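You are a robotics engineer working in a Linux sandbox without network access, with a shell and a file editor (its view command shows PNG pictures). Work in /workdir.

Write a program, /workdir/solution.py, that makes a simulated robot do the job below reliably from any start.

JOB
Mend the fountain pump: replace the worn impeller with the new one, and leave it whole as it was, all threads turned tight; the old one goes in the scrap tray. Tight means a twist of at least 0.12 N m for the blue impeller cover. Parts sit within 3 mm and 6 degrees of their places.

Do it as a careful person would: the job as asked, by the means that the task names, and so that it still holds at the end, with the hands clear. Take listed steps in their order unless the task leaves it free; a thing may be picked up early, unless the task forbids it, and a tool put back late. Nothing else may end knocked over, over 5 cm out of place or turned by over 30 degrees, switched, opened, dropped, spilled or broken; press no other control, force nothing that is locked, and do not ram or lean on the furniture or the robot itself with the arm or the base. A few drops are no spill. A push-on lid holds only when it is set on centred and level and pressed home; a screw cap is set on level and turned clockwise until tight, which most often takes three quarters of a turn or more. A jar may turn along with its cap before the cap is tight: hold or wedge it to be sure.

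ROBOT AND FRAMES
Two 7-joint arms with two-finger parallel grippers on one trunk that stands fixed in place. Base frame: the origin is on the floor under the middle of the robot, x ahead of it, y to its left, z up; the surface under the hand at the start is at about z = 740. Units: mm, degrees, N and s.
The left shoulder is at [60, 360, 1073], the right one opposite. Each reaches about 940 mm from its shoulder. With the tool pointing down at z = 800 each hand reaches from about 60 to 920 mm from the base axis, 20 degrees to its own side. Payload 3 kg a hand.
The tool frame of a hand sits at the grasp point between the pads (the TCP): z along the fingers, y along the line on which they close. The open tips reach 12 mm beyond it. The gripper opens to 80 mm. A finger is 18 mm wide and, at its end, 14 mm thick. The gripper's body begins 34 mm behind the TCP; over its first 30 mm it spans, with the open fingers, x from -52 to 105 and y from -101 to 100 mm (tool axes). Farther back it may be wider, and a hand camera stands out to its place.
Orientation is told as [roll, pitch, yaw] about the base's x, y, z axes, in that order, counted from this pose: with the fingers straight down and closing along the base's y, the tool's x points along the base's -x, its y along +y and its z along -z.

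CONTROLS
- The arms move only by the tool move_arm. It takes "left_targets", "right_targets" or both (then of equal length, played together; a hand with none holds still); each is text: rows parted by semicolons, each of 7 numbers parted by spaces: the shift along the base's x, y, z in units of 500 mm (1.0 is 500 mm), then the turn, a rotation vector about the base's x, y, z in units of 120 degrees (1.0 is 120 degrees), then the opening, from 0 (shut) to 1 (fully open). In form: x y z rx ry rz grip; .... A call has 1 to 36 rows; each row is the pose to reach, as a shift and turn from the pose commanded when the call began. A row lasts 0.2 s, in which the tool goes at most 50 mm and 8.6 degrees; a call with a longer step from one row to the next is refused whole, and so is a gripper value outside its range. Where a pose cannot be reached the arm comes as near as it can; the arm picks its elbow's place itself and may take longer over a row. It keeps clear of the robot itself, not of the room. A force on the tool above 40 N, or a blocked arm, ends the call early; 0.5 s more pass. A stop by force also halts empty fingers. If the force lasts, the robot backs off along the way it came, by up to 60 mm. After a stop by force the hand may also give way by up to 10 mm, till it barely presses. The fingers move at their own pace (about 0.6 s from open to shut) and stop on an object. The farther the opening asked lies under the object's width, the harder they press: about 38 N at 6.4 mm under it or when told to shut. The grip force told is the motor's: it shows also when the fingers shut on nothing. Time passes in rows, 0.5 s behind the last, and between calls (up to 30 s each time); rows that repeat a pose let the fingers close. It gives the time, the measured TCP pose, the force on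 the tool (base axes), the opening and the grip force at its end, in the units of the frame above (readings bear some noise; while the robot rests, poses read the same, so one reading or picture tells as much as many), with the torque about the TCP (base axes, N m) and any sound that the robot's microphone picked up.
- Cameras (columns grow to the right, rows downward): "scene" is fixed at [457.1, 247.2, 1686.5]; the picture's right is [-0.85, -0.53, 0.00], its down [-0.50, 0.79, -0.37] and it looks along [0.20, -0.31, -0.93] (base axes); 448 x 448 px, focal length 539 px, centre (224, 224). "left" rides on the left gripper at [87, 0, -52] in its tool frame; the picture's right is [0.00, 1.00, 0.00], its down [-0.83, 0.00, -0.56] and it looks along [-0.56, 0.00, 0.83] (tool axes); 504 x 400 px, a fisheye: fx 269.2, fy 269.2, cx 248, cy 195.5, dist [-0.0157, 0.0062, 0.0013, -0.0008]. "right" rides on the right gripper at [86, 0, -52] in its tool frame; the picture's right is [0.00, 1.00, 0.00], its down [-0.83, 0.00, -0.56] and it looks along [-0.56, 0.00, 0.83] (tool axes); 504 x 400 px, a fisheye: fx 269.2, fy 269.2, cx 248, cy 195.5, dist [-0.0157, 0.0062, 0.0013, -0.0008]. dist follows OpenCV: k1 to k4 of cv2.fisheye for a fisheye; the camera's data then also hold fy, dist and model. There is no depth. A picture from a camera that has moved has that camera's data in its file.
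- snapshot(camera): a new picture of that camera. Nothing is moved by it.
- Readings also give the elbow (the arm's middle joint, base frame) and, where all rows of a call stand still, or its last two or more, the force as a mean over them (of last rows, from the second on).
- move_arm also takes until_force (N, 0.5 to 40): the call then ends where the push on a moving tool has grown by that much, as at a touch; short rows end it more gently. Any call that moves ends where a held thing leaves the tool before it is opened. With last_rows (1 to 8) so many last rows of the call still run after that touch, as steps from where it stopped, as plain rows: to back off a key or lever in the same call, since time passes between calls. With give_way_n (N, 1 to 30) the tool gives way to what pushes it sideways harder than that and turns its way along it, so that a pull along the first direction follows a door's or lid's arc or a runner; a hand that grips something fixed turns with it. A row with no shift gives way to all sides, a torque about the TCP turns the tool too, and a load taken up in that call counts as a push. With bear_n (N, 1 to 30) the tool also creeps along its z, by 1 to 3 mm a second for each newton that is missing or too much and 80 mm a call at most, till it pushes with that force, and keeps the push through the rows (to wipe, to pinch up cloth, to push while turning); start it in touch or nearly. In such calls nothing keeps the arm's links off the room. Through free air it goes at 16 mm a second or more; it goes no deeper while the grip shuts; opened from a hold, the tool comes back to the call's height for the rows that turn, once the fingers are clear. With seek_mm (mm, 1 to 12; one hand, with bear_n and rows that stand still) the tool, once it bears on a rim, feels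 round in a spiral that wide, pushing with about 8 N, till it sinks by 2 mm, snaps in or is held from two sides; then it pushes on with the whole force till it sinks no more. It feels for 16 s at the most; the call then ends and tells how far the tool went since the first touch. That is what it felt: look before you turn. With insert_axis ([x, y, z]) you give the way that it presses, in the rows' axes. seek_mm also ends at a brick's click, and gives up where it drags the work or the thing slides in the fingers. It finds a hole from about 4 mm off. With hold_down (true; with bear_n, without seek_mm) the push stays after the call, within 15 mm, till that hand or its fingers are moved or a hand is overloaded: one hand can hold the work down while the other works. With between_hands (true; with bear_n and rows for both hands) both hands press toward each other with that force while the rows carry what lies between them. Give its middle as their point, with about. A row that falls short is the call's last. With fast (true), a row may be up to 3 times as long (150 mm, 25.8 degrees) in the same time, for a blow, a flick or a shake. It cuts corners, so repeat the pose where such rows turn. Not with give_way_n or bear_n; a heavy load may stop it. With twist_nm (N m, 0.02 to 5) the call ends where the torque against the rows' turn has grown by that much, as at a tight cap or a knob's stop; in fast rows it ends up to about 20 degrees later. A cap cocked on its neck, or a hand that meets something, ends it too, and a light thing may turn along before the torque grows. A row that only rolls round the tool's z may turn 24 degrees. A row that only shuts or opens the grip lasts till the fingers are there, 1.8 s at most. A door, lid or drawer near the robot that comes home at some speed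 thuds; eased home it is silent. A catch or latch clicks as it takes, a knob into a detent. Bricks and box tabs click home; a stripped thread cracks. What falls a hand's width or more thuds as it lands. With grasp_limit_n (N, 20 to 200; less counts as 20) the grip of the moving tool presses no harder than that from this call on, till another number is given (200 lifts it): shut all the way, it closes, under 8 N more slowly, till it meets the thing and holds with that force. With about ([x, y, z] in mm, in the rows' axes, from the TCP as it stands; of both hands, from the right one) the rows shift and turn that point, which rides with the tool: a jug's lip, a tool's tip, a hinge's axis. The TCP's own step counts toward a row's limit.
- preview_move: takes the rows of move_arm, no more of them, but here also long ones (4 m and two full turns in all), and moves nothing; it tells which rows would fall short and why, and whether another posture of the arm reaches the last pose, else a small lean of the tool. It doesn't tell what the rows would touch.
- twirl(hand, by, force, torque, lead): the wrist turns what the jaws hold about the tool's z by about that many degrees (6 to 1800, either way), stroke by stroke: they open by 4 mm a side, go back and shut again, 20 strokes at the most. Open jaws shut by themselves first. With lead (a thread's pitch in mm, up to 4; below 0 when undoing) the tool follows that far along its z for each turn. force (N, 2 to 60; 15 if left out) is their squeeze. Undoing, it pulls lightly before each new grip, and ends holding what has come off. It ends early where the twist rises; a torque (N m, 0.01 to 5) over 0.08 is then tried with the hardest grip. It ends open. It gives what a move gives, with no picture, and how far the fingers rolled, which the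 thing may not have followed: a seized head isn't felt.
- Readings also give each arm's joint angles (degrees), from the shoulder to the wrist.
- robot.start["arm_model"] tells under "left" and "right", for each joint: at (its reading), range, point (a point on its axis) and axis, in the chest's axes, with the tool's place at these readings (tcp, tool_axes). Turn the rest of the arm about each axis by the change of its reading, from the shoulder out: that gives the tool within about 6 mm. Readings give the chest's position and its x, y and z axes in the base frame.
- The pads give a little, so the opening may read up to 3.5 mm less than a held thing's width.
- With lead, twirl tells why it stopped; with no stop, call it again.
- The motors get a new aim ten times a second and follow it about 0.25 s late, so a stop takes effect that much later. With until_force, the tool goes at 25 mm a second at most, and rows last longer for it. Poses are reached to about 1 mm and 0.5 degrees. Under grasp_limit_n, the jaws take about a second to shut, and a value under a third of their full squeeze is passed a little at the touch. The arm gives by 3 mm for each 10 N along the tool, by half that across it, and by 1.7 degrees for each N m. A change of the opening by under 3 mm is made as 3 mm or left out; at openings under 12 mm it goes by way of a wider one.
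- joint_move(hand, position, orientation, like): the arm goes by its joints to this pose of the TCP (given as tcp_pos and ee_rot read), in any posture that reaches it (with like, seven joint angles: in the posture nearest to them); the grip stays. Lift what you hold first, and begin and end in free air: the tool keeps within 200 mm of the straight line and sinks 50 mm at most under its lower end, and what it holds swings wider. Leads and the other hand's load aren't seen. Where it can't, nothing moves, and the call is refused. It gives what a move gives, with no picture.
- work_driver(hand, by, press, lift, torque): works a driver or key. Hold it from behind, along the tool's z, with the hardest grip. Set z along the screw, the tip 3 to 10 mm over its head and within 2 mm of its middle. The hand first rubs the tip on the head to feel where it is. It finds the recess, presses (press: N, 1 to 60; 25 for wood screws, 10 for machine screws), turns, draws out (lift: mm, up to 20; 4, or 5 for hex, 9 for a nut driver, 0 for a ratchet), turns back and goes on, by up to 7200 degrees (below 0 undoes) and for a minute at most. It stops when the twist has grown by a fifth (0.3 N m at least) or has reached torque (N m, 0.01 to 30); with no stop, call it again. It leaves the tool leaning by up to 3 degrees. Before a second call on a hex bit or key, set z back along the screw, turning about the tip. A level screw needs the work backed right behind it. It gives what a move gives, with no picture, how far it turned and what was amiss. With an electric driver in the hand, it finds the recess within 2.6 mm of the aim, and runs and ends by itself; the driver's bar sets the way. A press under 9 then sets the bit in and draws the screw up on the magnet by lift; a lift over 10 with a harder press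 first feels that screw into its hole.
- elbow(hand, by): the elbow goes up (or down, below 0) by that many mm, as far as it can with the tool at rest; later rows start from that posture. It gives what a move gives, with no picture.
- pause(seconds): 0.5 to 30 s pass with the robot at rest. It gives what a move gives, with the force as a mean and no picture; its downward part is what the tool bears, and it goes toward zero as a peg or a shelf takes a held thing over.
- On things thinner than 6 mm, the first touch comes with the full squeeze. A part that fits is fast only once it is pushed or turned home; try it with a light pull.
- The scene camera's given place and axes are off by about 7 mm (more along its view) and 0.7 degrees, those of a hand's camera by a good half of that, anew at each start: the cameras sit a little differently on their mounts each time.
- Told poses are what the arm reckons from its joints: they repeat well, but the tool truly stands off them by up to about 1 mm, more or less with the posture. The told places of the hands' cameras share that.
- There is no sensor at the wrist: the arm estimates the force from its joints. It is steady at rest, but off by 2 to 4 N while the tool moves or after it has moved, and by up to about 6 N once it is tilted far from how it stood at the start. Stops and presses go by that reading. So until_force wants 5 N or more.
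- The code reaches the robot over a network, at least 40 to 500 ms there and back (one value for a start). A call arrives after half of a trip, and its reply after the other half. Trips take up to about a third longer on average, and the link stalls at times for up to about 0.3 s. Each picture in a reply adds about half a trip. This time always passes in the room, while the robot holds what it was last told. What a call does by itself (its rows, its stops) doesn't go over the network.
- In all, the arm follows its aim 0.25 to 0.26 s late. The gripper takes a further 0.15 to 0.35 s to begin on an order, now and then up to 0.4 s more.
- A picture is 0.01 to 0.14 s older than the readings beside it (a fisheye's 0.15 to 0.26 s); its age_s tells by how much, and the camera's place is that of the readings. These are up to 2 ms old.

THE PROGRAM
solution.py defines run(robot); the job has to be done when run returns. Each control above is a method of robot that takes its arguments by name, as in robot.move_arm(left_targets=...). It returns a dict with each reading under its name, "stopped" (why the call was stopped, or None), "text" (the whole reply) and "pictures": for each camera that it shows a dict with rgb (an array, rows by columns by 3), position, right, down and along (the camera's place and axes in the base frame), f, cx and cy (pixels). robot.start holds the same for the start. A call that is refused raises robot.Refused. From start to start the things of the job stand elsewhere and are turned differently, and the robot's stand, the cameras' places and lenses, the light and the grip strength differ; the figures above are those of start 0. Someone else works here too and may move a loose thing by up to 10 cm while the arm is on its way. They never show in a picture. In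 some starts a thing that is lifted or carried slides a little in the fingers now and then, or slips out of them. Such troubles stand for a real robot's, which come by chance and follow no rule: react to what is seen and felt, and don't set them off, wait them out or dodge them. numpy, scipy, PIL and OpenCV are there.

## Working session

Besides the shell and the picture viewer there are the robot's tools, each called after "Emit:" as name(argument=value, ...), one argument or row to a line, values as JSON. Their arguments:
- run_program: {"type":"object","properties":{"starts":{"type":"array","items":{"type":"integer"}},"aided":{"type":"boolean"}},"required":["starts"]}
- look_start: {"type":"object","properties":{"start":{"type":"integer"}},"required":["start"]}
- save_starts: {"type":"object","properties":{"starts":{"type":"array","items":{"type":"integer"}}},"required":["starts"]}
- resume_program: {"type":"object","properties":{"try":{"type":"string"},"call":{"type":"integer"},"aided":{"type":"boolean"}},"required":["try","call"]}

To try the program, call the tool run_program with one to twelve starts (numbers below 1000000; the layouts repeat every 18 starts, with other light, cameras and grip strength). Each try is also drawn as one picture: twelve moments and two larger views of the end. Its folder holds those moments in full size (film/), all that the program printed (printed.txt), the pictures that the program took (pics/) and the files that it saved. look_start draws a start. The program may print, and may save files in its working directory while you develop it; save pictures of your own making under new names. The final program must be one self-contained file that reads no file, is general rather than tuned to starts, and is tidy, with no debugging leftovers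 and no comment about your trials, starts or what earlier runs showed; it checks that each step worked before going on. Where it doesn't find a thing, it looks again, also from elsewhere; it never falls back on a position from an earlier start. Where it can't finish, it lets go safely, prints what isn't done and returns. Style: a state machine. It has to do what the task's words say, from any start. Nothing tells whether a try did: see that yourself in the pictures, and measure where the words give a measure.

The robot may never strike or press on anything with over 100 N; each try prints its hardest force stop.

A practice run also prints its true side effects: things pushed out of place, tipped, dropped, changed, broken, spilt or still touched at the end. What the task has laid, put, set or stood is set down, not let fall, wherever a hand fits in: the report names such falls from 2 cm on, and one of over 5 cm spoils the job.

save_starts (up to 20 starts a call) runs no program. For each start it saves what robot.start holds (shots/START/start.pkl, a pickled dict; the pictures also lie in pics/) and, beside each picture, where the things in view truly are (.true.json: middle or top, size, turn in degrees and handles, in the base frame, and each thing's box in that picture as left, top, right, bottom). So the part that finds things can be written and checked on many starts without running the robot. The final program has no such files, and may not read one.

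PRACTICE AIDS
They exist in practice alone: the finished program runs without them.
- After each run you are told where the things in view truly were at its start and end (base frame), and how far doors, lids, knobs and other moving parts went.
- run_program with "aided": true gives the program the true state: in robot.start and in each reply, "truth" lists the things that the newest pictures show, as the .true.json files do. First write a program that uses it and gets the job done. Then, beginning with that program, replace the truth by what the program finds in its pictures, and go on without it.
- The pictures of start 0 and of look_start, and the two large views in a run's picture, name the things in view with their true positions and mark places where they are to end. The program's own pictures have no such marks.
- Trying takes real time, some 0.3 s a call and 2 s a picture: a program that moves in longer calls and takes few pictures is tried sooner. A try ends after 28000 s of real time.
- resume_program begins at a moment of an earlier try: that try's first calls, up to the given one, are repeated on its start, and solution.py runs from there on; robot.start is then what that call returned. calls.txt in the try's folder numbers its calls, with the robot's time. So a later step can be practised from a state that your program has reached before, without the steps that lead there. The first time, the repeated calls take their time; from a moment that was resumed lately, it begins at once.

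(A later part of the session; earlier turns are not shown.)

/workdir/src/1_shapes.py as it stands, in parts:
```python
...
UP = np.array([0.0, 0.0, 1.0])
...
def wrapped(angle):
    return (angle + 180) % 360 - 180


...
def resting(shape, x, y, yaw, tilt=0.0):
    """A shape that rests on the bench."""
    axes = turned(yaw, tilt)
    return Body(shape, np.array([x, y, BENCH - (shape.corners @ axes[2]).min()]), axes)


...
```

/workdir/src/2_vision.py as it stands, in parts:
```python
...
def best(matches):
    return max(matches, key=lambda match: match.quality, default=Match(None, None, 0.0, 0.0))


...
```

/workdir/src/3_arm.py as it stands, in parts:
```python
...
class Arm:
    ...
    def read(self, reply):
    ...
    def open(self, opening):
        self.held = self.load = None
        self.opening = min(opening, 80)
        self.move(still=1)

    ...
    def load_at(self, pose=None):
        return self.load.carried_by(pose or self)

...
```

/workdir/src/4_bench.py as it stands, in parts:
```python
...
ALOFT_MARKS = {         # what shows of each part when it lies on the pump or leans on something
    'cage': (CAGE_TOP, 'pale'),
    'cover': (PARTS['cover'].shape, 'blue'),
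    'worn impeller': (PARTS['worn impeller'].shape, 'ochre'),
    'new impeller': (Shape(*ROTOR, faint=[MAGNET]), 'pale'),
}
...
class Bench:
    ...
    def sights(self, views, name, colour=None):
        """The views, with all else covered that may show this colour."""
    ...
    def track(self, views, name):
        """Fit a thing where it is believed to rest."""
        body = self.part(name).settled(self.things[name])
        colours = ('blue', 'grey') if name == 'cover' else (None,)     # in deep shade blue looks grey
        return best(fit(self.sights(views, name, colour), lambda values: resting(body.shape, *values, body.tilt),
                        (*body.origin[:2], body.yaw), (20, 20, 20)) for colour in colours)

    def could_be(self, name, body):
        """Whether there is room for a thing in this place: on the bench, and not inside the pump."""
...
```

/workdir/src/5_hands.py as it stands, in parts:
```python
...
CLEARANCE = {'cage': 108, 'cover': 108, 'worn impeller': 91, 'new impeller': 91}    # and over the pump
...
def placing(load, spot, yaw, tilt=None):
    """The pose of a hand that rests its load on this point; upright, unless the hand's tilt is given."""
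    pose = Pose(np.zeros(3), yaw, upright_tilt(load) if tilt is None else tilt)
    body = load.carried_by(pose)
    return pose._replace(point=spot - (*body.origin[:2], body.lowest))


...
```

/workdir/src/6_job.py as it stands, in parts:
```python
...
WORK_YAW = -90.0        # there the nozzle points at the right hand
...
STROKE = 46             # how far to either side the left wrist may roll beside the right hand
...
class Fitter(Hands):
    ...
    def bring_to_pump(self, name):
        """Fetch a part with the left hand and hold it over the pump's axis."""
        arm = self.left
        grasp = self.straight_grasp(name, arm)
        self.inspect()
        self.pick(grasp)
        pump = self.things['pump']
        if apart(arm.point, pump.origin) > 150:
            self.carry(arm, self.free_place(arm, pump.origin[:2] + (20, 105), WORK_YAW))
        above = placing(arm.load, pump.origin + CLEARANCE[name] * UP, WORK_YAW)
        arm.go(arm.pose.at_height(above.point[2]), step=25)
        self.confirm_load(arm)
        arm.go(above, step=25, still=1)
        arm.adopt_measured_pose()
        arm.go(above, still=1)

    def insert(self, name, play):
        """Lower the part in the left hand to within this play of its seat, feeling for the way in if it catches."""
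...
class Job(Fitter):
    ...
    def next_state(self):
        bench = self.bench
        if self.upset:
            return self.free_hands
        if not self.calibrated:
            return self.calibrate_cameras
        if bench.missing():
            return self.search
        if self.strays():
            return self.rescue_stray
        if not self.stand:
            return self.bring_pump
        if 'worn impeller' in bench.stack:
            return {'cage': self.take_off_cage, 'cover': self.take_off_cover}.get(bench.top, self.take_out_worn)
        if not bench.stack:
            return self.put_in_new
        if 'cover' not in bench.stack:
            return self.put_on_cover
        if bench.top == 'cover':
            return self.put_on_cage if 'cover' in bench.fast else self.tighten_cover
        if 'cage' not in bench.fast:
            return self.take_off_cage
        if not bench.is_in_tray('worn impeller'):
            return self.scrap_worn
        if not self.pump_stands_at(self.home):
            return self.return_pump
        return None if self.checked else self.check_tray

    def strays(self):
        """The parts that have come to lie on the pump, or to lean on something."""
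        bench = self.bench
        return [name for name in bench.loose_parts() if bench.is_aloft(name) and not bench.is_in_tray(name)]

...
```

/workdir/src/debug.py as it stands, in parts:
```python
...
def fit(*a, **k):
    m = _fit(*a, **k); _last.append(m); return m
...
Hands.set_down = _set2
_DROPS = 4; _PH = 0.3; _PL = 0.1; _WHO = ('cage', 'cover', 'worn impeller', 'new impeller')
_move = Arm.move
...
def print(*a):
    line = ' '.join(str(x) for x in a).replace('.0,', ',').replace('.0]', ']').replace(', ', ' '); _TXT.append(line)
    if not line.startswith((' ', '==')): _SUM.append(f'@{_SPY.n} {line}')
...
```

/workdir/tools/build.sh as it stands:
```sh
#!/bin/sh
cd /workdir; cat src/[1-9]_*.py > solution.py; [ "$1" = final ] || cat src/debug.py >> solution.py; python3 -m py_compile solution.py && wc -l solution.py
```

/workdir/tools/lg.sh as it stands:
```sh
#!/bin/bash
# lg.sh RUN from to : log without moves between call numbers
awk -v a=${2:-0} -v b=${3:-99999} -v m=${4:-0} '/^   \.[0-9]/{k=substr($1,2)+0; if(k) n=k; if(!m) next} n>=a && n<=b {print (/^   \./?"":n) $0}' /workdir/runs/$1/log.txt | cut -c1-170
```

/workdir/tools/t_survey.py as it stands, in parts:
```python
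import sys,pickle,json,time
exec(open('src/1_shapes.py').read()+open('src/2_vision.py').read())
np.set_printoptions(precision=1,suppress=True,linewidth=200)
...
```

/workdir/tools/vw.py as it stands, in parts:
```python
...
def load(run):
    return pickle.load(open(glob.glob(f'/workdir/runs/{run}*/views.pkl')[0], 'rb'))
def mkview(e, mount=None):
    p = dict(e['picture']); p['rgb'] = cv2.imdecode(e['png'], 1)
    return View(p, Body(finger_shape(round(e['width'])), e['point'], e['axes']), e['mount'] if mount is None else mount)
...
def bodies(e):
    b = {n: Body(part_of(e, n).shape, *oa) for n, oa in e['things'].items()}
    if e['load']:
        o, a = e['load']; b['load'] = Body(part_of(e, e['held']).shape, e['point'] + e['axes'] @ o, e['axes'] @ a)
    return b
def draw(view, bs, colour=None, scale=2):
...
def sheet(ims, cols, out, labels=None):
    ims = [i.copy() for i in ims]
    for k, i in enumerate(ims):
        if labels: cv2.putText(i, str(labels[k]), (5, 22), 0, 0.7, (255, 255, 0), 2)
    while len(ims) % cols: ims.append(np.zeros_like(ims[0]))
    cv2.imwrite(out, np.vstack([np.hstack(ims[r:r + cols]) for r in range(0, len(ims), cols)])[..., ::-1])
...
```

View /workdir/runs/028_start26/film.png

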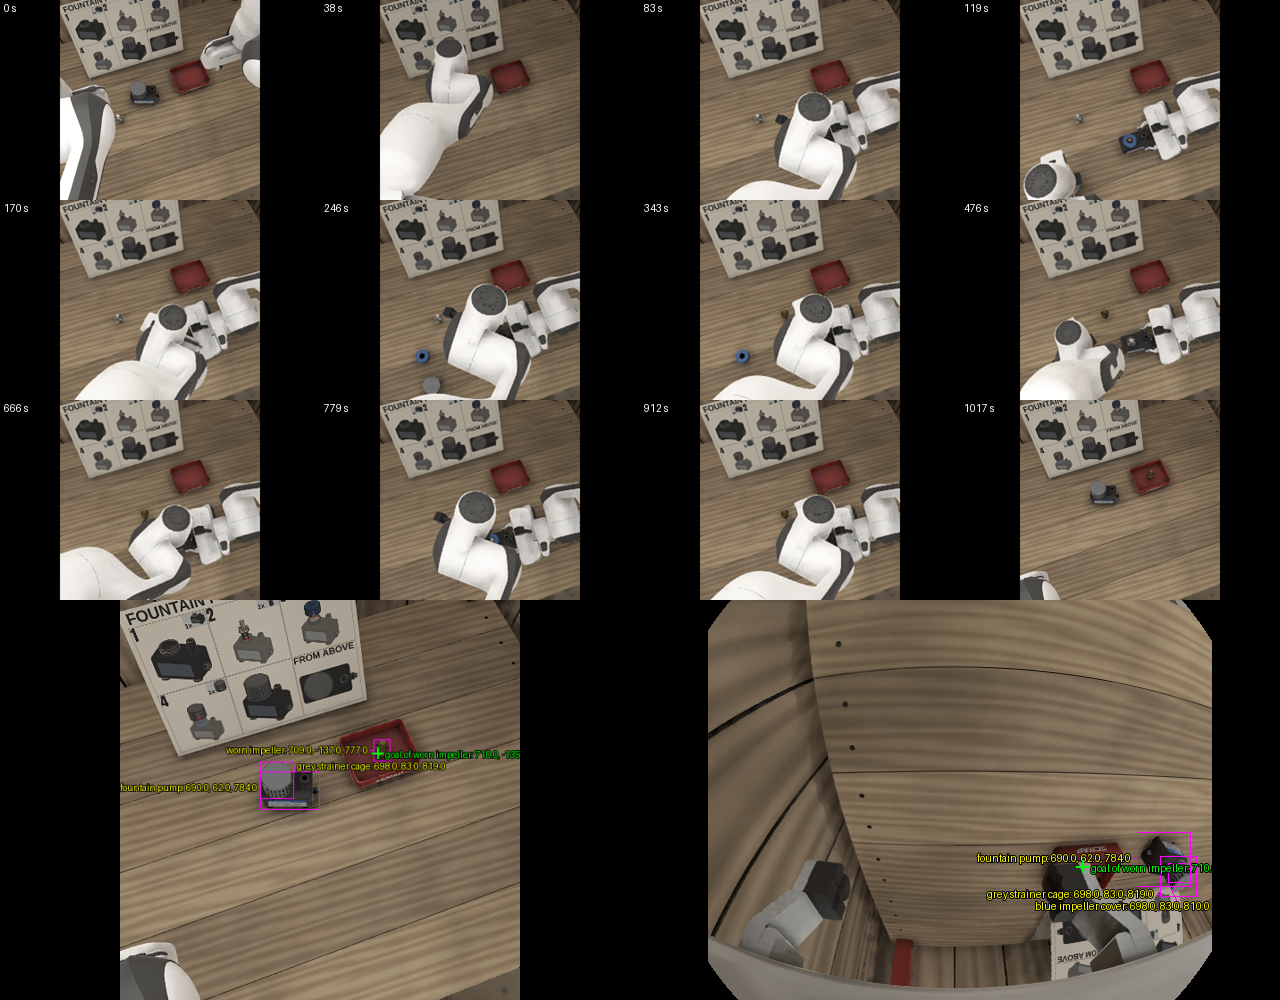

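```bash
cd /workdir && for r in 028_start21 028_start24 028_start27 028_start30; do grep -B1 'twist_nm' runs/$r/log.txt | grep -v '^--' | tail -8 | sed -E 's/F\[[^]]*\]//; s/twist_nm=0.45//' | cut -c1-125; echo; done; cat runs/028_start21/printed.txt | tail -5
```

```text
   .336 t632 l 3r [479.1 37.6 814.4] [-0.3 0.1 -43.9] w47.2  T0.02   
   .337 t637 l 19r [479.2 37.5 813.8] [-0.3 -0.1 -136] w47.2  T0.11   
   .340 t643 l 3r [479.1 37.3 814.1] [-0.2 -0.1 -44.1] w47.0  T0.0   
   .341 t648 l 19r [479.4 37.4 813.5] [-0.1 -0.1 -124.8] w47.0  T0.09  the torque grew by the amount asked; the comma 
   .344 t654 l 3r [478.8 37.3 814.5] [-0.3 0 -44] w47.0  T0.0   
   .345 t656 l 19r [478.9 38 814.5] [-0.2 -0.1 -51.2] w47.0  T0.05  the torque grew by the amount asked; the comma 
   .348 t660 l 3r [479 37.7 814.5] [0.1 0.2 -43.9] w47.0  T0.06   
   .349 t661 l 19r [479.1 37.4 814.5] [-0.1 0.2 -51.5] w47.0  T-0.11  the torque grew by the amount asked; the comma 

   .330 t577 l 3r [479.7 38.2 814.7] [-0.3 0.2 -43.8] w46.8  T-0.11   
   .331 t581 l 19r [480.3 38.2 814] [-0.1 0.2 -136.1] w46.8  T0.05   
   .334 t588 l 3r [479.6 38.2 815.1] [-0.3 0 -43.9] w47.0  T0.02   
   .335 t592 l 19r [480.3 38 814.4] [-0.1 0 -124.5] w47.0  T-0.14  the torque grew by the amount asked; the comma 
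   .338 t598 l 3r [479.8 37.9 814.6] [-0.1 -0.2 -43.8] w47.1  T-0.01   
   .339 t600 l 19r [480.1 38.2 814.6] [-0.1 -0.2 -46.9] w47.2  T-0.12  the torque grew by the amount asked; the comma 
   .342 t604 l 3r [480.2 37.9 814.5] [0 -0.2 -43.9] w47.0  T-0.05   
   .343 t605 l 19r [480 37.9 814.4] [0 -0.1 -46.6] w47.2  T-0.13  the torque grew by the amount asked; the comma 

   .263 t498 l 3r [477.7 40.4 815.8] [0.1 0.4 -44.1] w46.8  T0.11   
   .264 t503 l 19r [478.6 40.2 814.7] [0.1 0.3 -136.2] w46.8  T0.01   
   .267 t510 l 3r [478.3 40.1 815.2] [0.2 0.4 -44.2] w46.8  T-0.09   
   .268 t516 l 19r [478.5 39.9 814.5] [0.3 0.4 -119] w46.8  T-0.01  the torque grew by the amount asked; the comma 
   .271 t522 l 3r [478.6 39.9 814.7] [-0.1 0 -43.8] w47.2  T0.0   
   .272 t523 l 19r [478.5 40.1 814.7] [0 0 -49.3] w47.2  T-0.01  the torque grew by the amount asked; the comma 
   .275 t528 l 3r [478.5 40 814.5] [-0.1 0 -43.8] w47.2  T-0.15   
   .276 t529 l 19r [478.6 40.2 814.5] [-0.1 0.1 -47.6] w47.2  T0.02  the torque grew by the amount asked; the comma 

   .268 t491 l 3r [479.3 38.1 814] [0.1 0.2 -44.2] w47.7  T0.04   
   .269 t496 l 19r [478.5 38.1 813.5] [0 0.3 -135.9] w47.7  T-0.04   
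   .272 t502 l 3r [478.9 38.2 813.8] [-0.3 0.1 -43.8] w47.2  T0.0   
   .273 t507 l 19r [479 37.9 813.3] [-0.1 0.2 -124.1] w46.8  T-0.17  the torque grew by the amount asked; the comma 
   .276 t514 l 3r [479.2 38.4 814.6] [-0.2 0.1 -43.6] w46.8  T0.0   
   .277 t515 l 19r [479.9 38.8 814.6] [-0.1 0.1 -45.9] w47.0  T-0.13  the torque grew by the amount asked; the comma 
   .280 t519 l 3r [479.4 38.4 814.5] [-0.1 0 -43.4] w46.8  T0.02   
   .281 t520 l 19r [479.6 38.5 814.4] [-0.2 0.1 -47.5] w47.0  T-0.15  the torque grew by the amount asked; the comma 

@161 put_in_new: the new impeller slipped (TEST DROP)
@272 put_on_cover: the cover slipped (TEST DROP)
```

```bash
cd /workdir && python3 - <<'EOF'
def sub(path, old, new):
    s = open(path).read(); assert s.count(old) == 1, (path, old, s.count(old)); open(path, 'w').write(s.replace(old, new))
S, V, A, B, H, J = ['src/' + n for n in ('1_shapes.py', '2_vision.py', '3_arm.py', '4_bench.py', '5_hands.py', '6_job.py')]
sub(B, '''        colours = ('blue', 'grey') if name == 'cover' else (None,)     # in deep shade blue looks grey
        return best(fit(self.sights(views, name, colour), lambda values: resting(body.shape, *values, body.tilt),
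                        (*body.origin[:2], body.yaw), (20, 20, 20)) for colour in colours)
''', '''        colours = ('blue', 'grey') if name == 'cover' else (None,)     # in deep shade blue looks grey
        is_round = name in ALOFT_MARKS and not body.leans              # then its outline tells no turn
        return best(fit(self.sights(views, name, colour), lambda values: resting(body.shape, *values, body.tilt),
                        (*body.origin[:2], body.yaw), (20, 20, 0.1 if is_round else 20)) for colour in colours)
''')
sub(J, '''        above = placing(arm.load, pump.origin + CLEARANCE[name] * UP, WORK_YAW)
''', '''        as_it_was = wrapped(arm.pose.yaw - arm.load_at().yaw) if name == 'cage' else 0
        above = placing(arm.load, pump.origin + CLEARANCE[name] * UP, WORK_YAW + np.clip(as_it_was, -STROKE, STROKE))
''')
sub(J, '''        if self.strays():
            return self.rescue_stray
        if not self.stand:
            return self.bring_pump
''', '''        if not self.stand:
            return self.bring_pump
        if self.strays():
            return self.rescue_stray
''')
sub('src/debug.py', '_DROPS = 4;', '_DROPS = 0;')
EOF
tools/build.sh; python3 -m pyflakes solution.py 2>/dev/null | head; awk 'length > 120 {print FILENAME": "FNR": "length}' src/[1-9]*.py
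```

```text
1743 solution.py
```

Emit:
run_program(
  starts=[31,32,33,34,35,36,37,38,40,41,113,140],
  aided=true,
)

```text
start 31: the program ran to its end; ended at 655 s after 402 calls; force stops 0; side effects: none; picture: runs/029_start31/film.png
truly, at the start (base frame, mm): fountain pump middle [664.0, -14.0, 784.0], turned -89.0 degrees; new impeller middle [651.0, 80.0, 773.0], turned -51.0 degrees; blue impeller cover middle [663.0, 8.0, 810.0], turned -89.0 degrees; grey strainer cage middle [663.0, 8.0, 819.0], turned -89.0 degrees; scrap tray top [710.0, -235.0, 744.0], turned -90.0 degrees; leaflet middle [890.0, 75.0, 873.0], turned -93.0 degrees; scrap tray middle [710.0, -235.0, 757.0], turned -90.0 degrees
truly, at the end (base frame, mm): fountain pump middle [664.0, -12.0, 784.0], turned -90.0 degrees; blue impeller cover middle [664.0, 11.0, 810.0], turned -152.0 degrees; grey strainer cage middle [664.0, 11.0, 819.0], turned -157.0 degrees; worn impeller middle [712.0, -236.0, 777.0], turned 177.0 degrees; scrap tray top [710.0, -235.0, 744.0], turned -90.0 degrees; scrap tray middle [710.0, -235.0, 757.0], turned -90.0 degrees
@65 take_off_cage: the cage slipped out of the fingers
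@281 put_on_cage: the cage has slid in the fingers

start 32: the program ran to its end; ended at 708 s after 383 calls; force stops 0; side effects: none; picture: runs/029_start32/film.png
truly, at the start (base frame, mm): fountain pump middle [738.0, -28.0, 784.0], turned -137.0 degrees; new impeller middle [815.0, 110.0, 773.0], turned 79.0 degrees; blue impeller cover middle [754.0, -13.0, 810.0], turned -137.0 degrees; grey strainer cage middle [754.0, -13.0, 819.0], turned -137.0 degrees; scrap tray top [760.0, -235.0, 744.0], turned -90.0 degrees; scrap tray middle [760.0, -235.0, 757.0], turned -90.0 degrees
truly, at the end (base frame, mm): fountain pump middle [739.0, -28.0, 784.0], turned -140.0 degrees; blue impeller cover middle [756.0, -14.0, 810.0], turned 70.0 degrees; grey strainer cage middle [756.0, -14.0, 819.0], turned -137.0 degrees; worn impeller middle [762.0, -238.0, 777.0], turned 180.0 degrees; scrap tray top [760.0, -235.0, 744.0], turned -90.0 degrees; scrap tray middle [760.0, -235.0, 757.0], turned -90.0 degrees

start 33: the program ran to its end; ended at 722 s after 386 calls; force stops 0; side effects: none; picture: runs/029_start33/film.png
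truly, at the start (base frame, mm): fountain pump middle [773.0, -59.0, 784.0], turned -109.0 degrees; new impeller middle [803.0, 51.0, 773.0], turned -12.0 degrees; blue impeller cover middle [780.0, -38.0, 810.0], turned -109.0 degrees; grey strainer cage middle [780.0, -38.0, 819.0], turned -109.0 degrees; scrap tray top [760.0, -285.0, 744.0], turned -90.0 degrees; scrap tray middle [760.0, -285.0, 757.0], turned -90.0 degrees; leaflet middle [952.0, 48.0, 873.0], turned -87.0 degrees
truly, at the end (base frame, mm): fountain pump middle [773.0, -58.0, 784.0], turned -107.0 degrees; blue impeller cover middle [779.0, -37.0, 810.0], turned -169.0 degrees; grey strainer cage middle [779.0, -37.0, 819.0], turned -105.0 degrees; worn impeller middle [760.0, -287.0, 777.0], turned 176.0 degrees; scrap tray top [760.0, -285.0, 744.0], turned -90.0 degrees; scrap tray middle [760.0, -285.0, 757.0], turned -90.0 degrees

start 34: the program ran to its end; ended at 675 s after 419 calls; force stops 0; side effects: none; picture: runs/029_start34/film.png
truly, at the start (base frame, mm): fountain pump middle [701.0, 92.0, 784.0], turned -64.0 degrees; new impeller middle [734.0, 215.0, 773.0], turned -167.0 degrees; blue impeller cover middle [691.0, 112.0, 810.0], turned -64.0 degrees; grey strainer cage middle [691.0, 112.0, 819.0], turned -64.0 degrees; scrap tray top [760.0, -185.0, 744.0], turned -90.0 degrees; scrap tray middle [760.0, -185.0, 757.0], turned -90.0 degrees; leaflet middle [960.0, 43.0, 873.0], turned -86.0 degrees
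truly, at the end (base frame, mm): fountain pump middle [701.0, 94.0, 784.0], turned -64.0 degrees; blue impeller cover middle [691.0, 114.0, 810.0], turned -34.0 degrees; grey strainer cage middle [691.0, 114.0, 819.0], turned -97.0 degrees; worn impeller middle [760.0, -186.0, 777.0], turned -173.0 degrees; scrap tray top [760.0, -185.0, 744.0], turned -90.0 degrees
@164 put_in_new: the new impeller does not go in
@301 put_on_cage: the cage slipped out of the fingers

start 35: the program ran to its end; ended at 598 s after 367 calls; force stops 0; side effects: none; picture: runs/029_start35/film.png
truly, at the start (base frame, mm): fountain pump middle [769.0, -44.0, 784.0], turned -65.0 degrees; new impeller middle [711.0, 159.0, 773.0], turned 151.0 degrees; blue impeller cover middle [759.0, -24.0, 810.0], turned -65.0 degrees; grey strainer cage middle [759.0, -24.0, 819.0], turned -65.0 degrees; scrap tray top [760.0, -235.0, 744.0], turned -90.0 degrees; scrap tray middle [760.0, -235.0, 757.0], turned -90.0 degrees
truly, at the end (base frame, mm): fountain pump middle [769.0, -43.0, 784.0], turned -65.0 degrees; blue impeller cover middle [760.0, -23.0, 810.0], turned -127.0 degrees; grey strainer cage middle [760.0, -23.0, 819.0], turned -62.0 degrees; worn impeller middle [750.0, -241.0, 759.0], turned 29.0 degrees; scrap tray top [760.0, -235.0, 744.0], turned -90.0 degrees; scrap tray middle [760.0, -235.0, 757.0], turned -90.0 degrees

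start 36: the program ran to its end; ended at 765 s after 420 calls; force stops 1, the hardest at 40 N; side effects: none; picture: runs/029_start36/film.png
truly, at the start (base frame, mm): fountain pump middle [624.0, 87.0, 784.0], turned -93.0 degrees; new impeller middle [717.0, 59.0, 773.0], turned -88.0 degrees; blue impeller cover middle [625.0, 109.0, 810.0], turned -93.0 degrees; grey strainer cage middle [625.0, 109.0, 819.0], turned -93.0 degrees; scrap tray top [655.0, -156.0, 744.0], turned -77.0 degrees; scrap tray middle [655.0, -156.0, 757.0], turned -77.0 degrees
truly, at the end (base frame, mm): fountain pump middle [623.0, 89.0, 784.0], turned -93.0 degrees; blue impeller cover middle [624.0, 111.0, 810.0], turned -63.0 degrees; grey strainer cage middle [624.0, 111.0, 819.0], turned -90.0 degrees; worn impeller middle [657.0, -154.0, 777.0], turned -43.0 degrees; scrap tray top [655.0, -156.0, 744.0], turned -77.0 degrees; scrap tray middle [655.0, -156.0, 757.0], turned -77.0 degrees
@162 put_in_new: the new impeller does not go in
@337 scrap_worn: the worn impeller slipped out of the fingers

start 37: the program ran to its end; ended at 814 s after 478 calls; force stops 0; side effects: none; picture: runs/029_start37/film.png
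truly, at the start (base frame, mm): fountain pump middle [689.0, 45.0, 784.0], turned -109.0 degrees; new impeller middle [799.0, 18.0, 773.0], turned 10.0 degrees; blue impeller cover middle [696.0, 66.0, 810.0], turned -109.0 degrees; grey strainer cage middle [696.0, 66.0, 819.0], turned -109.0 degrees; scrap tray top [760.0, -235.0, 744.0], turned -90.0 degrees; scrap tray middle [760.0, -235.0, 757.0], turned -90.0 degrees
truly, at the end (base frame, mm): fountain pump middle [690.0, 46.0, 784.0], turned -110.0 degrees; blue impeller cover middle [698.0, 67.0, 810.0], turned -81.0 degrees; grey strainer cage middle [698.0, 67.0, 819.0], turned -176.0 degrees; worn impeller middle [762.0, -238.0, 777.0], turned 31.0 degrees; scrap tray top [762.0, -235.0, 744.0], turned -90.0 degrees; scrap tray middle [762.0, -235.0, 757.0], turned -90.0 degrees
@288 put_on_cage: the cage slipped out of the fingers
@350 scrap_worn: the worn impeller slipped out of the fingers

start 38: the program ran to its end; ended at 632 s after 364 calls; force stops 0; side effects: none; picture: runs/029_start38/film.png
truly, at the start (base frame, mm): fountain pump middle [715.0, 72.0, 784.0], turned -55.0 degrees; new impeller middle [724.0, 338.0, 773.0], turned -6.0 degrees; blue impeller cover middle [702.0, 91.0, 810.0], turned -55.0 degrees; grey strainer cage middle [702.0, 91.0, 819.0], turned -55.0 degrees; scrap tray top [720.0, -93.0, 744.0], turned -175.0 degrees; scrap tray middle [720.0, -93.0, 757.0], turned -175.0 degrees; leaflet middle [916.0, -31.0, 873.0], turned -90.0 degrees
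truly, at the end (base frame, mm): fountain pump middle [714.0, 74.0, 784.0], turned -56.0 degrees; blue impeller cover middle [702.0, 92.0, 810.0], turned -118.0 degrees; grey strainer cage middle [702.0, 92.0, 819.0], turned -53.0 degrees; worn impeller middle [721.0, -95.0, 777.0], turned -180.0 degrees; scrap tray top [720.0, -93.0, 744.0], turned -175.0 degrees

start 40: the program ran to its end; ended at 691 s after 413 calls; force stops 0; side effects: none; picture: runs/029_start40/film.png
truly, at the start (base frame, mm): fountain pump middle [731.0, 115.0, 784.0], turned -114.0 degrees; new impeller middle [870.0, 254.0, 773.0], turned -125.0 degrees; blue impeller cover middle [740.0, 136.0, 810.0], turned -114.0 degrees; grey strainer cage middle [740.0, 136.0, 819.0], turned -114.0 degrees; scrap tray top [710.0, -135.0, 744.0], turned -90.0 degrees; scrap tray middle [710.0, -135.0, 757.0], turned -90.0 degrees
truly, at the end (base frame, mm): fountain pump middle [731.0, 116.0, 784.0], turned -116.0 degrees; blue impeller cover middle [741.0, 136.0, 810.0], turned -178.0 degrees; grey strainer cage middle [741.0, 136.0, 819.0], turned -177.0 degrees; worn impeller middle [711.0, -137.0, 777.0], turned -179.0 degrees; scrap tray top [710.0, -135.0, 744.0], turned -90.0 degrees
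@292 put_on_cage: the cage slipped out of the fingers

start 41: the program ran to its end; ended at 732 s after 408 calls; force stops 0; side effects: none; picture: runs/029_start41/film.png
truly, at the start (base frame, mm): fountain pump middle [762.0, -37.0, 784.0], turned -56.0 degrees; new impeller middle [667.0, 20.0, 773.0], turned -24.0 degrees; blue impeller cover middle [750.0, -19.0, 810.0], turned -56.0 degrees; grey strainer cage middle [750.0, -19.0, 819.0], turned -56.0 degrees; scrap tray top [760.0, -235.0, 744.0], turned -90.0 degrees; scrap tray middle [760.0, -235.0, 757.0], turned -90.0 degrees
truly, at the end (base frame, mm): fountain pump middle [761.0, -36.0, 784.0], turned -57.0 degrees; blue impeller cover middle [748.0, -17.0, 810.0], turned -117.0 degrees; grey strainer cage middle [748.0, -17.0, 819.0], turned -146.0 degrees; worn impeller middle [760.0, -237.0, 777.0], turned 174.0 degrees; scrap tray top [760.0, -235.0, 744.0], turned -90.0 degrees; scrap tray middle [760.0, -235.0, 757.0], turned -90.0 degrees
@262 put_on_cage: the cage does not rest where or how it was believed to
@285 put_on_cage: the cage slipped out of the fingers

start 113: the program ran to its end; ended at 696 s after 379 calls; force stops 0; side effects: none; picture: runs/029_start113/film.png
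truly, at the start (base frame, mm): fountain pump middle [762.0, -37.0, 784.0], turned -56.0 degrees; new impeller middle [667.0, 20.0, 773.0], turned -24.0 degrees; blue impeller cover middle [750.0, -19.0, 810.0], turned -56.0 degrees; grey strainer cage middle [750.0, -19.0, 819.0], turned -56.0 degrees; scrap tray top [760.0, -235.0, 744.0], turned -90.0 degrees; scrap tray middle [760.0, -235.0, 757.0], turned -90.0 degrees
truly, at the end (base frame, mm): fountain pump middle [762.0, -37.0, 784.0], turned -55.0 degrees; blue impeller cover middle [749.0, -19.0, 810.0], turned -119.0 degrees; grey strainer cage middle [749.0, -19.0, 819.0], turned -129.0 degrees; worn impeller middle [762.0, -234.0, 777.0], turned 179.0 degrees; scrap tray top [760.0, -235.0, 744.0], turned -90.0 degrees; scrap tray middle [760.0, -235.0, 757.0], turned -90.0 degrees
@264 put_on_cage: the cage does not rest where or how it was believed to

start 140: the program ran to its end; ended at 677 s after 417 calls; force stops 1, the hardest at 40 N; side effects: none; picture: runs/029_start140/film.png
truly, at the start (base frame, mm): fountain pump middle [738.0, -28.0, 784.0], turned -137.0 degrees; new impeller middle [815.0, 110.0, 773.0], turned 79.0 degrees; blue impeller cover middle [754.0, -13.0, 810.0], turned -137.0 degrees; grey strainer cage middle [754.0, -13.0, 819.0], turned -137.0 degrees; scrap tray top [760.0, -235.0, 744.0], turned -90.0 degrees; scrap tray middle [760.0, -235.0, 757.0], turned -90.0 degrees
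truly, at the end (base frame, mm): fountain pump middle [737.0, -28.0, 784.0], turned -139.0 degrees; blue impeller cover middle [753.0, -13.0, 810.0], turned -112.0 degrees; grey strainer cage middle [753.0, -13.0, 819.0], turned -138.0 degrees; worn impeller middle [761.0, -237.0, 777.0], turned -179.0 degrees; scrap tray top [760.0, -235.0, 744.0], turned -90.0 degrees; scrap tray middle [760.0, -235.0, 757.0], turned -90.0 degrees
@181 put_in_new: the new impeller has slid in the fingers
```

```bash
cd /workdir && cp -r src bak/src_029; tools/lg.sh 029_start34 148 166 1 | cut -c1-150 | sed 's/the force on the tool changed by as much as wa/STOP/'; echo; tools/lg.sh 029_start36 148 166 1 | cut -c1-150| sed 's/the force on the tool changed by as much as wa/STOP/'
```

```text
   .148 t248 l 1r [733.6 216.3 865] [0 0.1 -59.7] w46.8 F[0.1 1 0.4] T0.09   
   .149 t251 l 11r [733.8 216.1 821.6] [-0.1 0.1 -59.8] w46.8 F[-0.1 0.9 0.5] T-0.05 until_force=8  
149  see new impeller v[20] q0.67/0.67 n1  err [0.4 0.7 0. ] tilt 0/0 true [734 215 773]
   .152 t254 l 6r [734.3 216.1 800.1] [0 0.1 -59.7] w46.8 F[0.3 0.9 0.5] T-0.07 until_force=8  
   .153 t256 l 3r [734.3 216 800.2] [0 0.1 -59.8] w11.5 F[0.39 0.9 0.65] T-0.06   
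   .154 t257 l 2r [734.4 215.6 813.6] [0 0.1 -59.8] w11.5 F[0.5 2.5 -1.8] T0.03   
   .155 t260 l 8r [539.1 229.9 814] [0 -0.1 -44.6] w11.1 F[0.4 2 -0.1] T0.06   
   .156 t261 l 5r [449 169.8 814] [-0.1 -0.1 -29.9] w11.1 F[1.1 0.9 -1.1] T-0.04   
   .157 t263 l 4r [447.8 169.3 891.1] [-0.1 -0.1 -30] w11.1 F[1.1 1 -0.2] T-0.01   
157  load new impeller v21 a0.13 s0.32 d[2.1] model err [-3.7 -1.1 12.5] tilt 0/7 true [452 170 851]
   .160 t266 l 9r [478.8 39.2 891] [0 -0.1 -89.6] w11.1 F[0.2 1 -0.9] T-0.03   
   .161 t267 l 2r [478.9 39.3 890.8] [-0.1 -0.1 -90.1] w11.1 F[0.2 0.9 -0.9] T0.04   
   .162 t270 l 30r [479.7 39.5 871] [-0.1 0 -90.1] w11.1 F[-0.1 -0.3 1.8] T0.05 until_force=6 STOP 
   .163 t271 l 21r [479.9 39.2 870.9] [-0.1 0 -90.1] w10.9 F[-1 0.2 3.8] T0.01 until_force=6 STOP 
   .164 t289 l 2r [479.9 34.1 869.1] [0.5 0.1 -90.2] w11.3 F[0.16 1.73 7.49] T-0.04 bear_n=8 seek_mm=6 insert_axis=[0 0 -1]  ['the left tool went sinc
164put_in_new: the new impeller does not go in
164== free_hands
   .165 t290 l 2r [478.6 34.1 887.1] [-0.2 0.4 -89.7] w11.3 F[0.6 0.4 -0.8] T0.04   
   .166 t291 l 1r [480.1 34.6 892.5] [0 0 -90.2] w11.3 F[0.8 0.6 -0.9] T-0.02   

   .150 t287 l 6r [715.9 59.1 800] [0 0.3 -60.1] w46.0 F[0.8 -0.5 1.7] T0.29 until_force=8  
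   .151 t288 l 3r [715.9 59 800] [0 0.3 -60.1] w11.6 F[0.77 -0.55 1.61] T0.3   
   .152 t290 l 2r [715.6 59.2 813.4] [-0.1 0.3 -60.1] w11.6 F[1 0.5 0] T0.09   
   .153 t294 l 13r [404.6 140.3 814.3] [0.1 0.4 -44.8] w11.2 F[1 0.1 1.8] T0.09   
   .154 t296 l 3r [424.5 169.1 814.3] [-0.1 0.5 -29.7] w11.2 F[0.4 1 1.2] T0.13   
   .155 t297 l 4r [423.8 169.5 891] [-0.1 0.5 -29.9] w11.2 F[0.9 0.9 0.8] T0.1   
155  load new impeller v21 a0.19 s0.46 d[-0.1] model err [-7.2 -0.5 13. ] tilt 0/9 true [431 170 851]
   .158 t302 l 9r [453.8 38.7 890.3] [0.1 0.5 -89.9] w11.2 F[0.9 1.3 -0.7] T0.16   
   .159 t303 l 2r [454.9 39.4 891.2] [0.1 0.5 -89.8] w11.2 F[1.8 1.5 -0.3] T0.16   
   .160 t305 l 30r [455.1 39.2 884] [0.1 0.5 -89.8] w11.0 F[0.8 -0.1 0.5] T0.21 until_force=6 STOP 
   .161 t306 l 28r [455.3 39.1 884.1] [0.1 0.5 -89.8] w11.0 F[0.6 -0.1 0.3] T0.18 until_force=6 STOP 
   .162 t310 l 2r [455.2 39.1 871] [-0.1 0.1 -89.8] w11.0 F[0.25 1.06 6.45] T0.26 bear_n=8 seek_mm=6 insert_axis=[0 0 -1] it sank and bears again or i
162put_in_new: the new impeller does not go in
162== free_hands
   .163 t311 l 2r [455 39.6 891.1] [-0.1 0 -89.7] w11.0 F[0 0.2 0.5] T0.05   
   .164 t313 l 4r [455 129.9 891.2] [0 0 -89.8] w11.0 F[0.8 0.3 1.4] T0.2   
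   .165 t318 l 8r [455.1 129.6 814.2] [0 0 -89.8] w11.0 F[1.1 0.5 -0.2] T0.3 until_force=12  
   .166 t320 l 5r [405.7 114 813.9] [0.2 0.3 -60.1] w11.0 F[1.5 0.4 1] T0.22   
166  put new impeller [405.3 114.  800. ] yaw -60 tilt 0
```

```bash
cd /workdir && grep -n -B4 -A3 'above\|40 N\|too high\|limit' runs/029_start140/log.txt | cut -c1-170 | head -20; echo; tools/lg.sh 029_start35 | grep -n 'scrap' ; tools/lg.sh 029_start35 316 334 1 | cut -c1-150 | sed 's/the force on the tool changed by as much as wa/STOP/'
```

```text
163-  see new impeller v[22] q0.69/0.69 n1  err [-1.   0.1  0. ] tilt 0/0 true [523 231 773]
164-   .172 t291 l 11r [521.9 231.6 821.9] [0.1 0.2 -60.1] w46.1 F[-0.9 -0.6 1.7] T-0.03 until_force=8  
165-  see new impeller v[23] q0.73/0.73 n1  err [-0.3 -0.   0. ] tilt 0/0 true [523 231 773]
166-   .175 t294 l 6r [523 231.3 799.9] [0.2 0.1 -60.1] w46.1 F[-1.4 0.5 2] T-0.09 until_force=8  
167:   .176 t296 l 3r [522.9 231.3 800.1] [0.1 0.1 -60.1] w11.8 F[-1.71 0.54 2.84] T-0.15  the force on the tool passed its limit at 40 N 
168-   .177 t297 l 2r [522.5 231 813.9] [0.1 0.1 -60.1] w11.0 F[-1.6 2.1 -0.3] T-0.26   
169-   .178 t300 l 5r [448 170.4 813.5] [0.1 0.3 -30] w11.5 F[-0.9 0.7 -0.1] T0.03   
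170-   .179 t301 l 4r [447.8 170.5 891.7] [0 0.1 -30] w11.5 F[-0.6 0 -1.9] T-0.03   

49:290== scrap_worn
   .318 t536 r 4r [762.6 -240.1 828.2] [-0.1 0.2 0] w11.5 F[-0.1 1.4 -0.3] T0.09 until_force=12  
   .319 t539 r 16r [763.6 -240.1 817.5] [-0.1 0.2 0] w11.5 F[0.4 -0.6 0.6] T0.01 until_force=6 STOP 
   .320 t540 r 10r [764 -240.3 817.4] [-0.1 0.2 0] w11.5 F[-2.3 -0.4 -1.1] T0.12 until_force=6 STOP 
   .321 t542 r 2r [763.4 -240.9 817.2] [-0.1 0.2 0] w34.6 F[-0.8 -0.3 -1.3] T0.14   
   .322 t543 r 4r [762.7 -240.3 882] [-0.1 0.3 0] w34.6 F[0.3 -0.5 -1.6] T0.31   
322  see worn impeller v[44] q0.21/0.73 n8  err [ 1.8 -0.8 -4.3] tilt 81/81 true [750 -241 759]
322== return_pump
   .325 t545 r 1r [762.5 -240.5 899.7] [0.2 -0.1 0] w34.6 F[1.9 -0.3 -0.9] T0.05   
   .326 t548 r 9r [418.6 -380.1 999.7] [0.3 -0.3 0] w34.6 F[0.8 0.4 -0.1] T0.17   
   .0 rest right [  0. -28.  -4. 158.  -2.  50.  -2.]
326  pick pump left [476.9  38.  827.4] yaw -90 tilt -10 body yaw -91 tilt 0
   .327 t549 r 1r [419.1 -379.9 999.6] [0.2 -0.1 0] w34.6 F[0.25 0.48 -0.43] T0.1   
   .0 rest right [  0. -28.  -4. 158.  -2.  50.  -2.]
   .328 t552 l 12r [476.4 37.6 899.5] [-0.2 -10.1 -90.1] w79.8 F[-1.7 1.9 0.8] T0.02   
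   .329 t553 l 1r [476.1 37.8 892.2] [-0.2 -10.1 -90] w79.8 F[-1.5 1.1 2.7] T0.08   
329  see pump v[45] q0.81/0.81 n1  err [-0.2 -1.   0. ] yaw -0 tilt 0/0 true [476 16 784]
   .332 t557 l 11r [476.8 37.6 849.9] [-0.2 -10.1 -90] w79.8 F[-0.3 -0.4 1.9] T0.3 until_force=8  
332  see pump v[46] q0.79/0.79 n1  err [ 0.1 -2.1  0. ] yaw -0 tilt 0/0 true [476 16 784]
```

```bash
cd /workdir && grep -B3 -A1 'limit at' runs/029_start36/log.txt | cut -c1-150; python3 - <<'EOF'
import re, glob, numpy as np, collections
R = collections.defaultdict(list)
for f in sorted(glob.glob('runs/02[5-9]_*/log.txt')):
    for l in open(f):
        m = re.match(r'  load (.*) v(\d+) a(\S+) s(\S+) d\[\s*(\S+)\s*\] model err \[(.*?)\] tilt (\d+)/(\d+)', l)
        if m and 'STALE' not in l:
            e = np.linalg.norm(np.array(m[6].split(), float))
            R[m[1]].append((e, float(m[3]), float(m[5]), int(m[8]), f.split('/')[1][1:] + ':' + m[2]))
for k, r in R.items():
    ok = [x for x in r if x[0] < 4.5]; print(k, len(ok), 'a', np.percentile([x[1] for x in ok], [0, 10, 50, 100]), '|d|', np.percentile([abs(x[2]) for x in ok], [50, 90, 100]))
    print('   slid', [(round(x[0]), *x[1:]) for x in r if x[0] >= 4.5])
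EOF
```

```text
   .330 t635 r 11r [590.5 140.4 821.4] [-0.1 0.2 0] w46.0 F[-0.4 -1 0.3] T0.09 until_force=8  
  see worn impeller v[47] q0.68/0.68 n1  err [0.1 0.3 0. ] tilt 0/0 true [590 139 773]
   .333 t639 r 6r [590 139.6 799.9] [0 0.2 0] w46.0 F[-0.4 0.3 -1.5] T-0.04 until_force=8  
   .334 t640 r 3r [590 139.7 800.4] [0 0.2 0] w11.8 F[-1.08 0.02 0.07] T0.03  the force on the tool passed its limit at 40 N 
   .335 t642 r 2r [590.6 139.5 814.2] [-0.1 0.2 0.1] w11.6 F[0 0.9 -0.4] T-0.1   
new impeller 35 a [0.    0.508 0.65  0.8  ] |d| [0.6  2.32 6.5 ]
   slid [(7, 0.42, -5.4, 0, '29_start140:24'), (13, 0.13, 2.1, 7, '29_start34:21'), (15, 0.19, -0.1, 9, '29_start36:21')]
cover 37 a [0.57  0.656 0.78  0.91 ] |d| [0.3 0.8 1. ]
   slid []
cage 35 a [0.49 0.62 0.79 0.87] |d| [0.5  0.96 1.1 ]
   slid [(21, 0.3, -18.9, 0, '29_start31:39')]
worn impeller 25 a [0.46 0.49 0.56 0.67] |d| [0.4 1.3 1.9]
   slid [(14, 0.43, -7.9, 0, '26_start23:107'), (21, 0.15, -1.1, 21, '29_start35:42')]
```

```bash
cd /workdir && grep -H '  load new' runs/02[5-9]_*/log.txt | awk '{split($5,a,"a"); if (a[2]<0.55) print}' | cut -c6-130; python3 - <<'EOF'
import sys; sys.path.insert(0, '/workdir/tools')
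from vw import *
import re
ims = []; lab = []
for f in sorted(glob.glob('runs/02[5-9]_*/log.txt')):
    for l in open(f):
        m = re.match(r'  load (new impeller) v(\d+) a(\S+) s(\S+) d\[\s*(\S+)\s*\]', l)
        if m and (float(m[3]) < 0.5 or abs(float(m[5])) > 3.5):
            e = load(f.split('/')[1] + '/'[:0])[int(m[2])]; v = mkview(e)
            ims.append(draw(v, [v.fingers, *bodies(e).values()], 'grey or dark', 2)[200:700, 280:730]); lab.append(f.split('/')[1][1:] + ' ' + m[3])
sheet(ims, 4, 'view/v.png', lab)
EOF
```

```text
025_start10/log.txt:  load new impeller v21 a0.77 s0.31 d[0.6] model err [-1.1  2.5  0.4] tilt 0/1 true [449 167 858]
025_start11/log.txt:  load new impeller v21 a0.72 s0.32 d[0.9] model err [-0.7  0.5  0.1] tilt 0/0 true [450 171 859]
025_start12/log.txt:  load new impeller v24 a0.77 s0.34 d[0.2] model err [-1.   0.7 -0.4] tilt 0/0 true [449 169 859]
025_start13/log.txt:  load new impeller v24 a0.76 s0.33 d[0.3] model err [0.1 0.4 0.2] tilt 0/0 true [449 168 859]
025_start2/log.txt:  load new impeller v22 a0.72 s0.32 d[1.4] model err [-0.6  1.4 -0.1] tilt 0/1 true [500 192 859]
025_start4/log.txt:  load new impeller v42 a0.55 s0.35 d[0.4] model err [ 0.5 -0.5  2.4] tilt 0/0 true [447 169 857]
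026_start18/log.txt:  load new impeller v23 a0.61 s0.45 d[0.2] model err [-1.7  0.5  0.1] tilt 0/1 true [426 169 864]
026_start19/log.txt:  load new impeller v27 a0.58 s0.18 d[0.9] model err [-325.6  151.7   90.7] tilt 0/0 true [799 18 773] ST
026_start20/log.txt:  load new impeller v28 a0.57 s0.37 d[1.] model err [-0.6  1.  -0.1] tilt 0/0 true [447 164 864]
026_start22/log.txt:  load new impeller v35 a0.00 s0.12 d[-6.5] model err [ 0.7  1.8 -0.2] tilt 0/1 true [473 165 864]
026_start22/log.txt:  load new impeller v43 a0.63 s0.07 d[0.9] model err [ 0.8  0.9 -0.2] tilt 0/0 true [472 165 864]
026_start23/log.txt:  load new impeller v23 a0.50 s0.13 d[-0.4] model err [-0.8  0.6 -0.1] tilt 0/0 true [450 120 864]
026_start24/log.txt:  load new impeller v47 a0.66 s0.30 d[-1.] model err [-0.3  1.   0.8] tilt 0/0 true [500 218 863]
026_start25/log.txt:  load new impeller v22 a0.69 s0.31 d[0.7] model err [-0.1  0.9 -0.1] tilt 0/0 true [524 220 864]
028_start21/log.txt:  load new impeller v21 a0.65 s0.34 d[-0.2] model err [-0.4 -0.3  0.2] tilt 0/0 true [448 169 864]
028_start21/log.txt:  load new impeller v34 a0.74 s0.34 d[0.3] model err [-0.  -0.1 -0.1] tilt 0/0 true [448 168 864]
028_start24/log.txt:  load new impeller v29 a0.57 s0.27 d[0.6] model err [-0.1  1.   0.4] tilt 0/1 true [500 219 863]
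028_start25/log.txt:  load new impeller v22 a0.27 s0.04 d[-6.3] model err [ 0.3  0.7 -0.1] tilt 0/1 true [472 119 864]
028_start25/log.txt:  load new impeller v28 a0.60 s0.22 d[2.4] model err [-0.8  2.  -0.4] tilt 0/0 true [471 119 864]
028_start26/log.txt:  load new impeller v24 a0.60 s0.33 d[-0.1] model err [0.3 0.6 0.3] tilt 0/1 true [497 142 864]
028_start27/log.txt:  load new impeller v28 a0.64 s0.40 d[-0.2] model err [ 0.7  0.1 -0.1] tilt 0/0 true [448 170 864]
028_start28/log.txt:  load new impeller v22 a0.68 s0.43 d[0.7] model err [ 1.2 -1.3 -0.4] tilt 0/0 true [424 146 864]
028_start29/log.txt:  load new impeller v22 a0.55 s0.27 d[1.] model err [-0.5  1.4 -0.1] tilt 0/1 true [448 118 864]
028_start30/log.txt:  load new impeller v27 a0.66 s0.40 d[0.7] model err [-0.7 -0.5 -0.2] tilt 0/0 true [450 170 864]
029_start113/log.txt:  load new impeller v21 a0.64 s0.38 d[0.2] model err [-0.8  0.3  0.3] tilt 0/0 true [450 168 864]
029_start140/log.txt:  load new impeller v24 a0.42 s0.39 d[-5.4] model err [ 0.9 -0.6  7.1] tilt 0/0 true [447 171 857]
029_start140/log.txt:  load new impeller v30 a0.52 s0.39 d[0.1] model err [ 0.  -1.  -0.2] tilt 0/1 true [447 171 864]
029_start31/log.txt:  load new impeller v23 a0.73 s0.41 d[0.1] model err [-0.4  0.2 -0.1] tilt 0/0 true [425 170 864]
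029_start32/log.txt:  load new impeller v24 a0.75 s0.31 d[0.4] model err [-0.   0.4  0.1] tilt 0/0 true [448 168 864]
029_start33/log.txt:  load new impeller v24 a0.56 s0.39 d[0.1] model err [-1.6  0.6  0.7] tilt 0/1 true [450 166 863]
029_start34/log.txt:  load new impeller v21 a0.13 s0.32 d[2.1] model err [-3.7 -1.1 12.5] tilt 0/7 true [452 170 851]
029_start34/log.txt:  load new impeller v27 a0.69 s0.30 d[0.9] model err [-0.2  0.1  0. ] tilt 0/1 true [406 109 864]
029_start35/log.txt:  load new impeller v21 a0.78 s0.29 d[0.4] model err [ 1.3 -1.1 -0.1] tilt 0/0 true [444 172 864]
029_start36/log.txt:  load new impeller v21 a0.19 s0.46 d[-0.1] model err [-7.2 -0.5 13. ] tilt 0/9 true [431 170 851]
029_start36/log.txt:  load new impeller v27 a0.11 s0.02 d[3.2] model err [-0.4 -0.6  0.1] tilt 0/1 true [411 110 864]
029_start37/log.txt:  load new impeller v24 a0.52 s0.30 d[1.3] model err [-1.   0.5 -0.5] tilt 0/0 true [449 167 864]
029_start38/log.txt:  load new impeller v21 a0.80 s0.34 d[-0.1] model err [-0.4  0.3  0.3] tilt 0/0 true [450 169 864]
029_start40/log.txt:  load new impeller v24 a0.75 s0.34 d[0.3] model err [-0.4  0.6  0.2] tilt 0/0 true [448 168 864]
029_start41/log.txt:  load new impeller v21 a0.77 s0.35 d[-2.2] model err [-1.2  0.1  1.9] tilt 0/0 true [450 168 862]
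```

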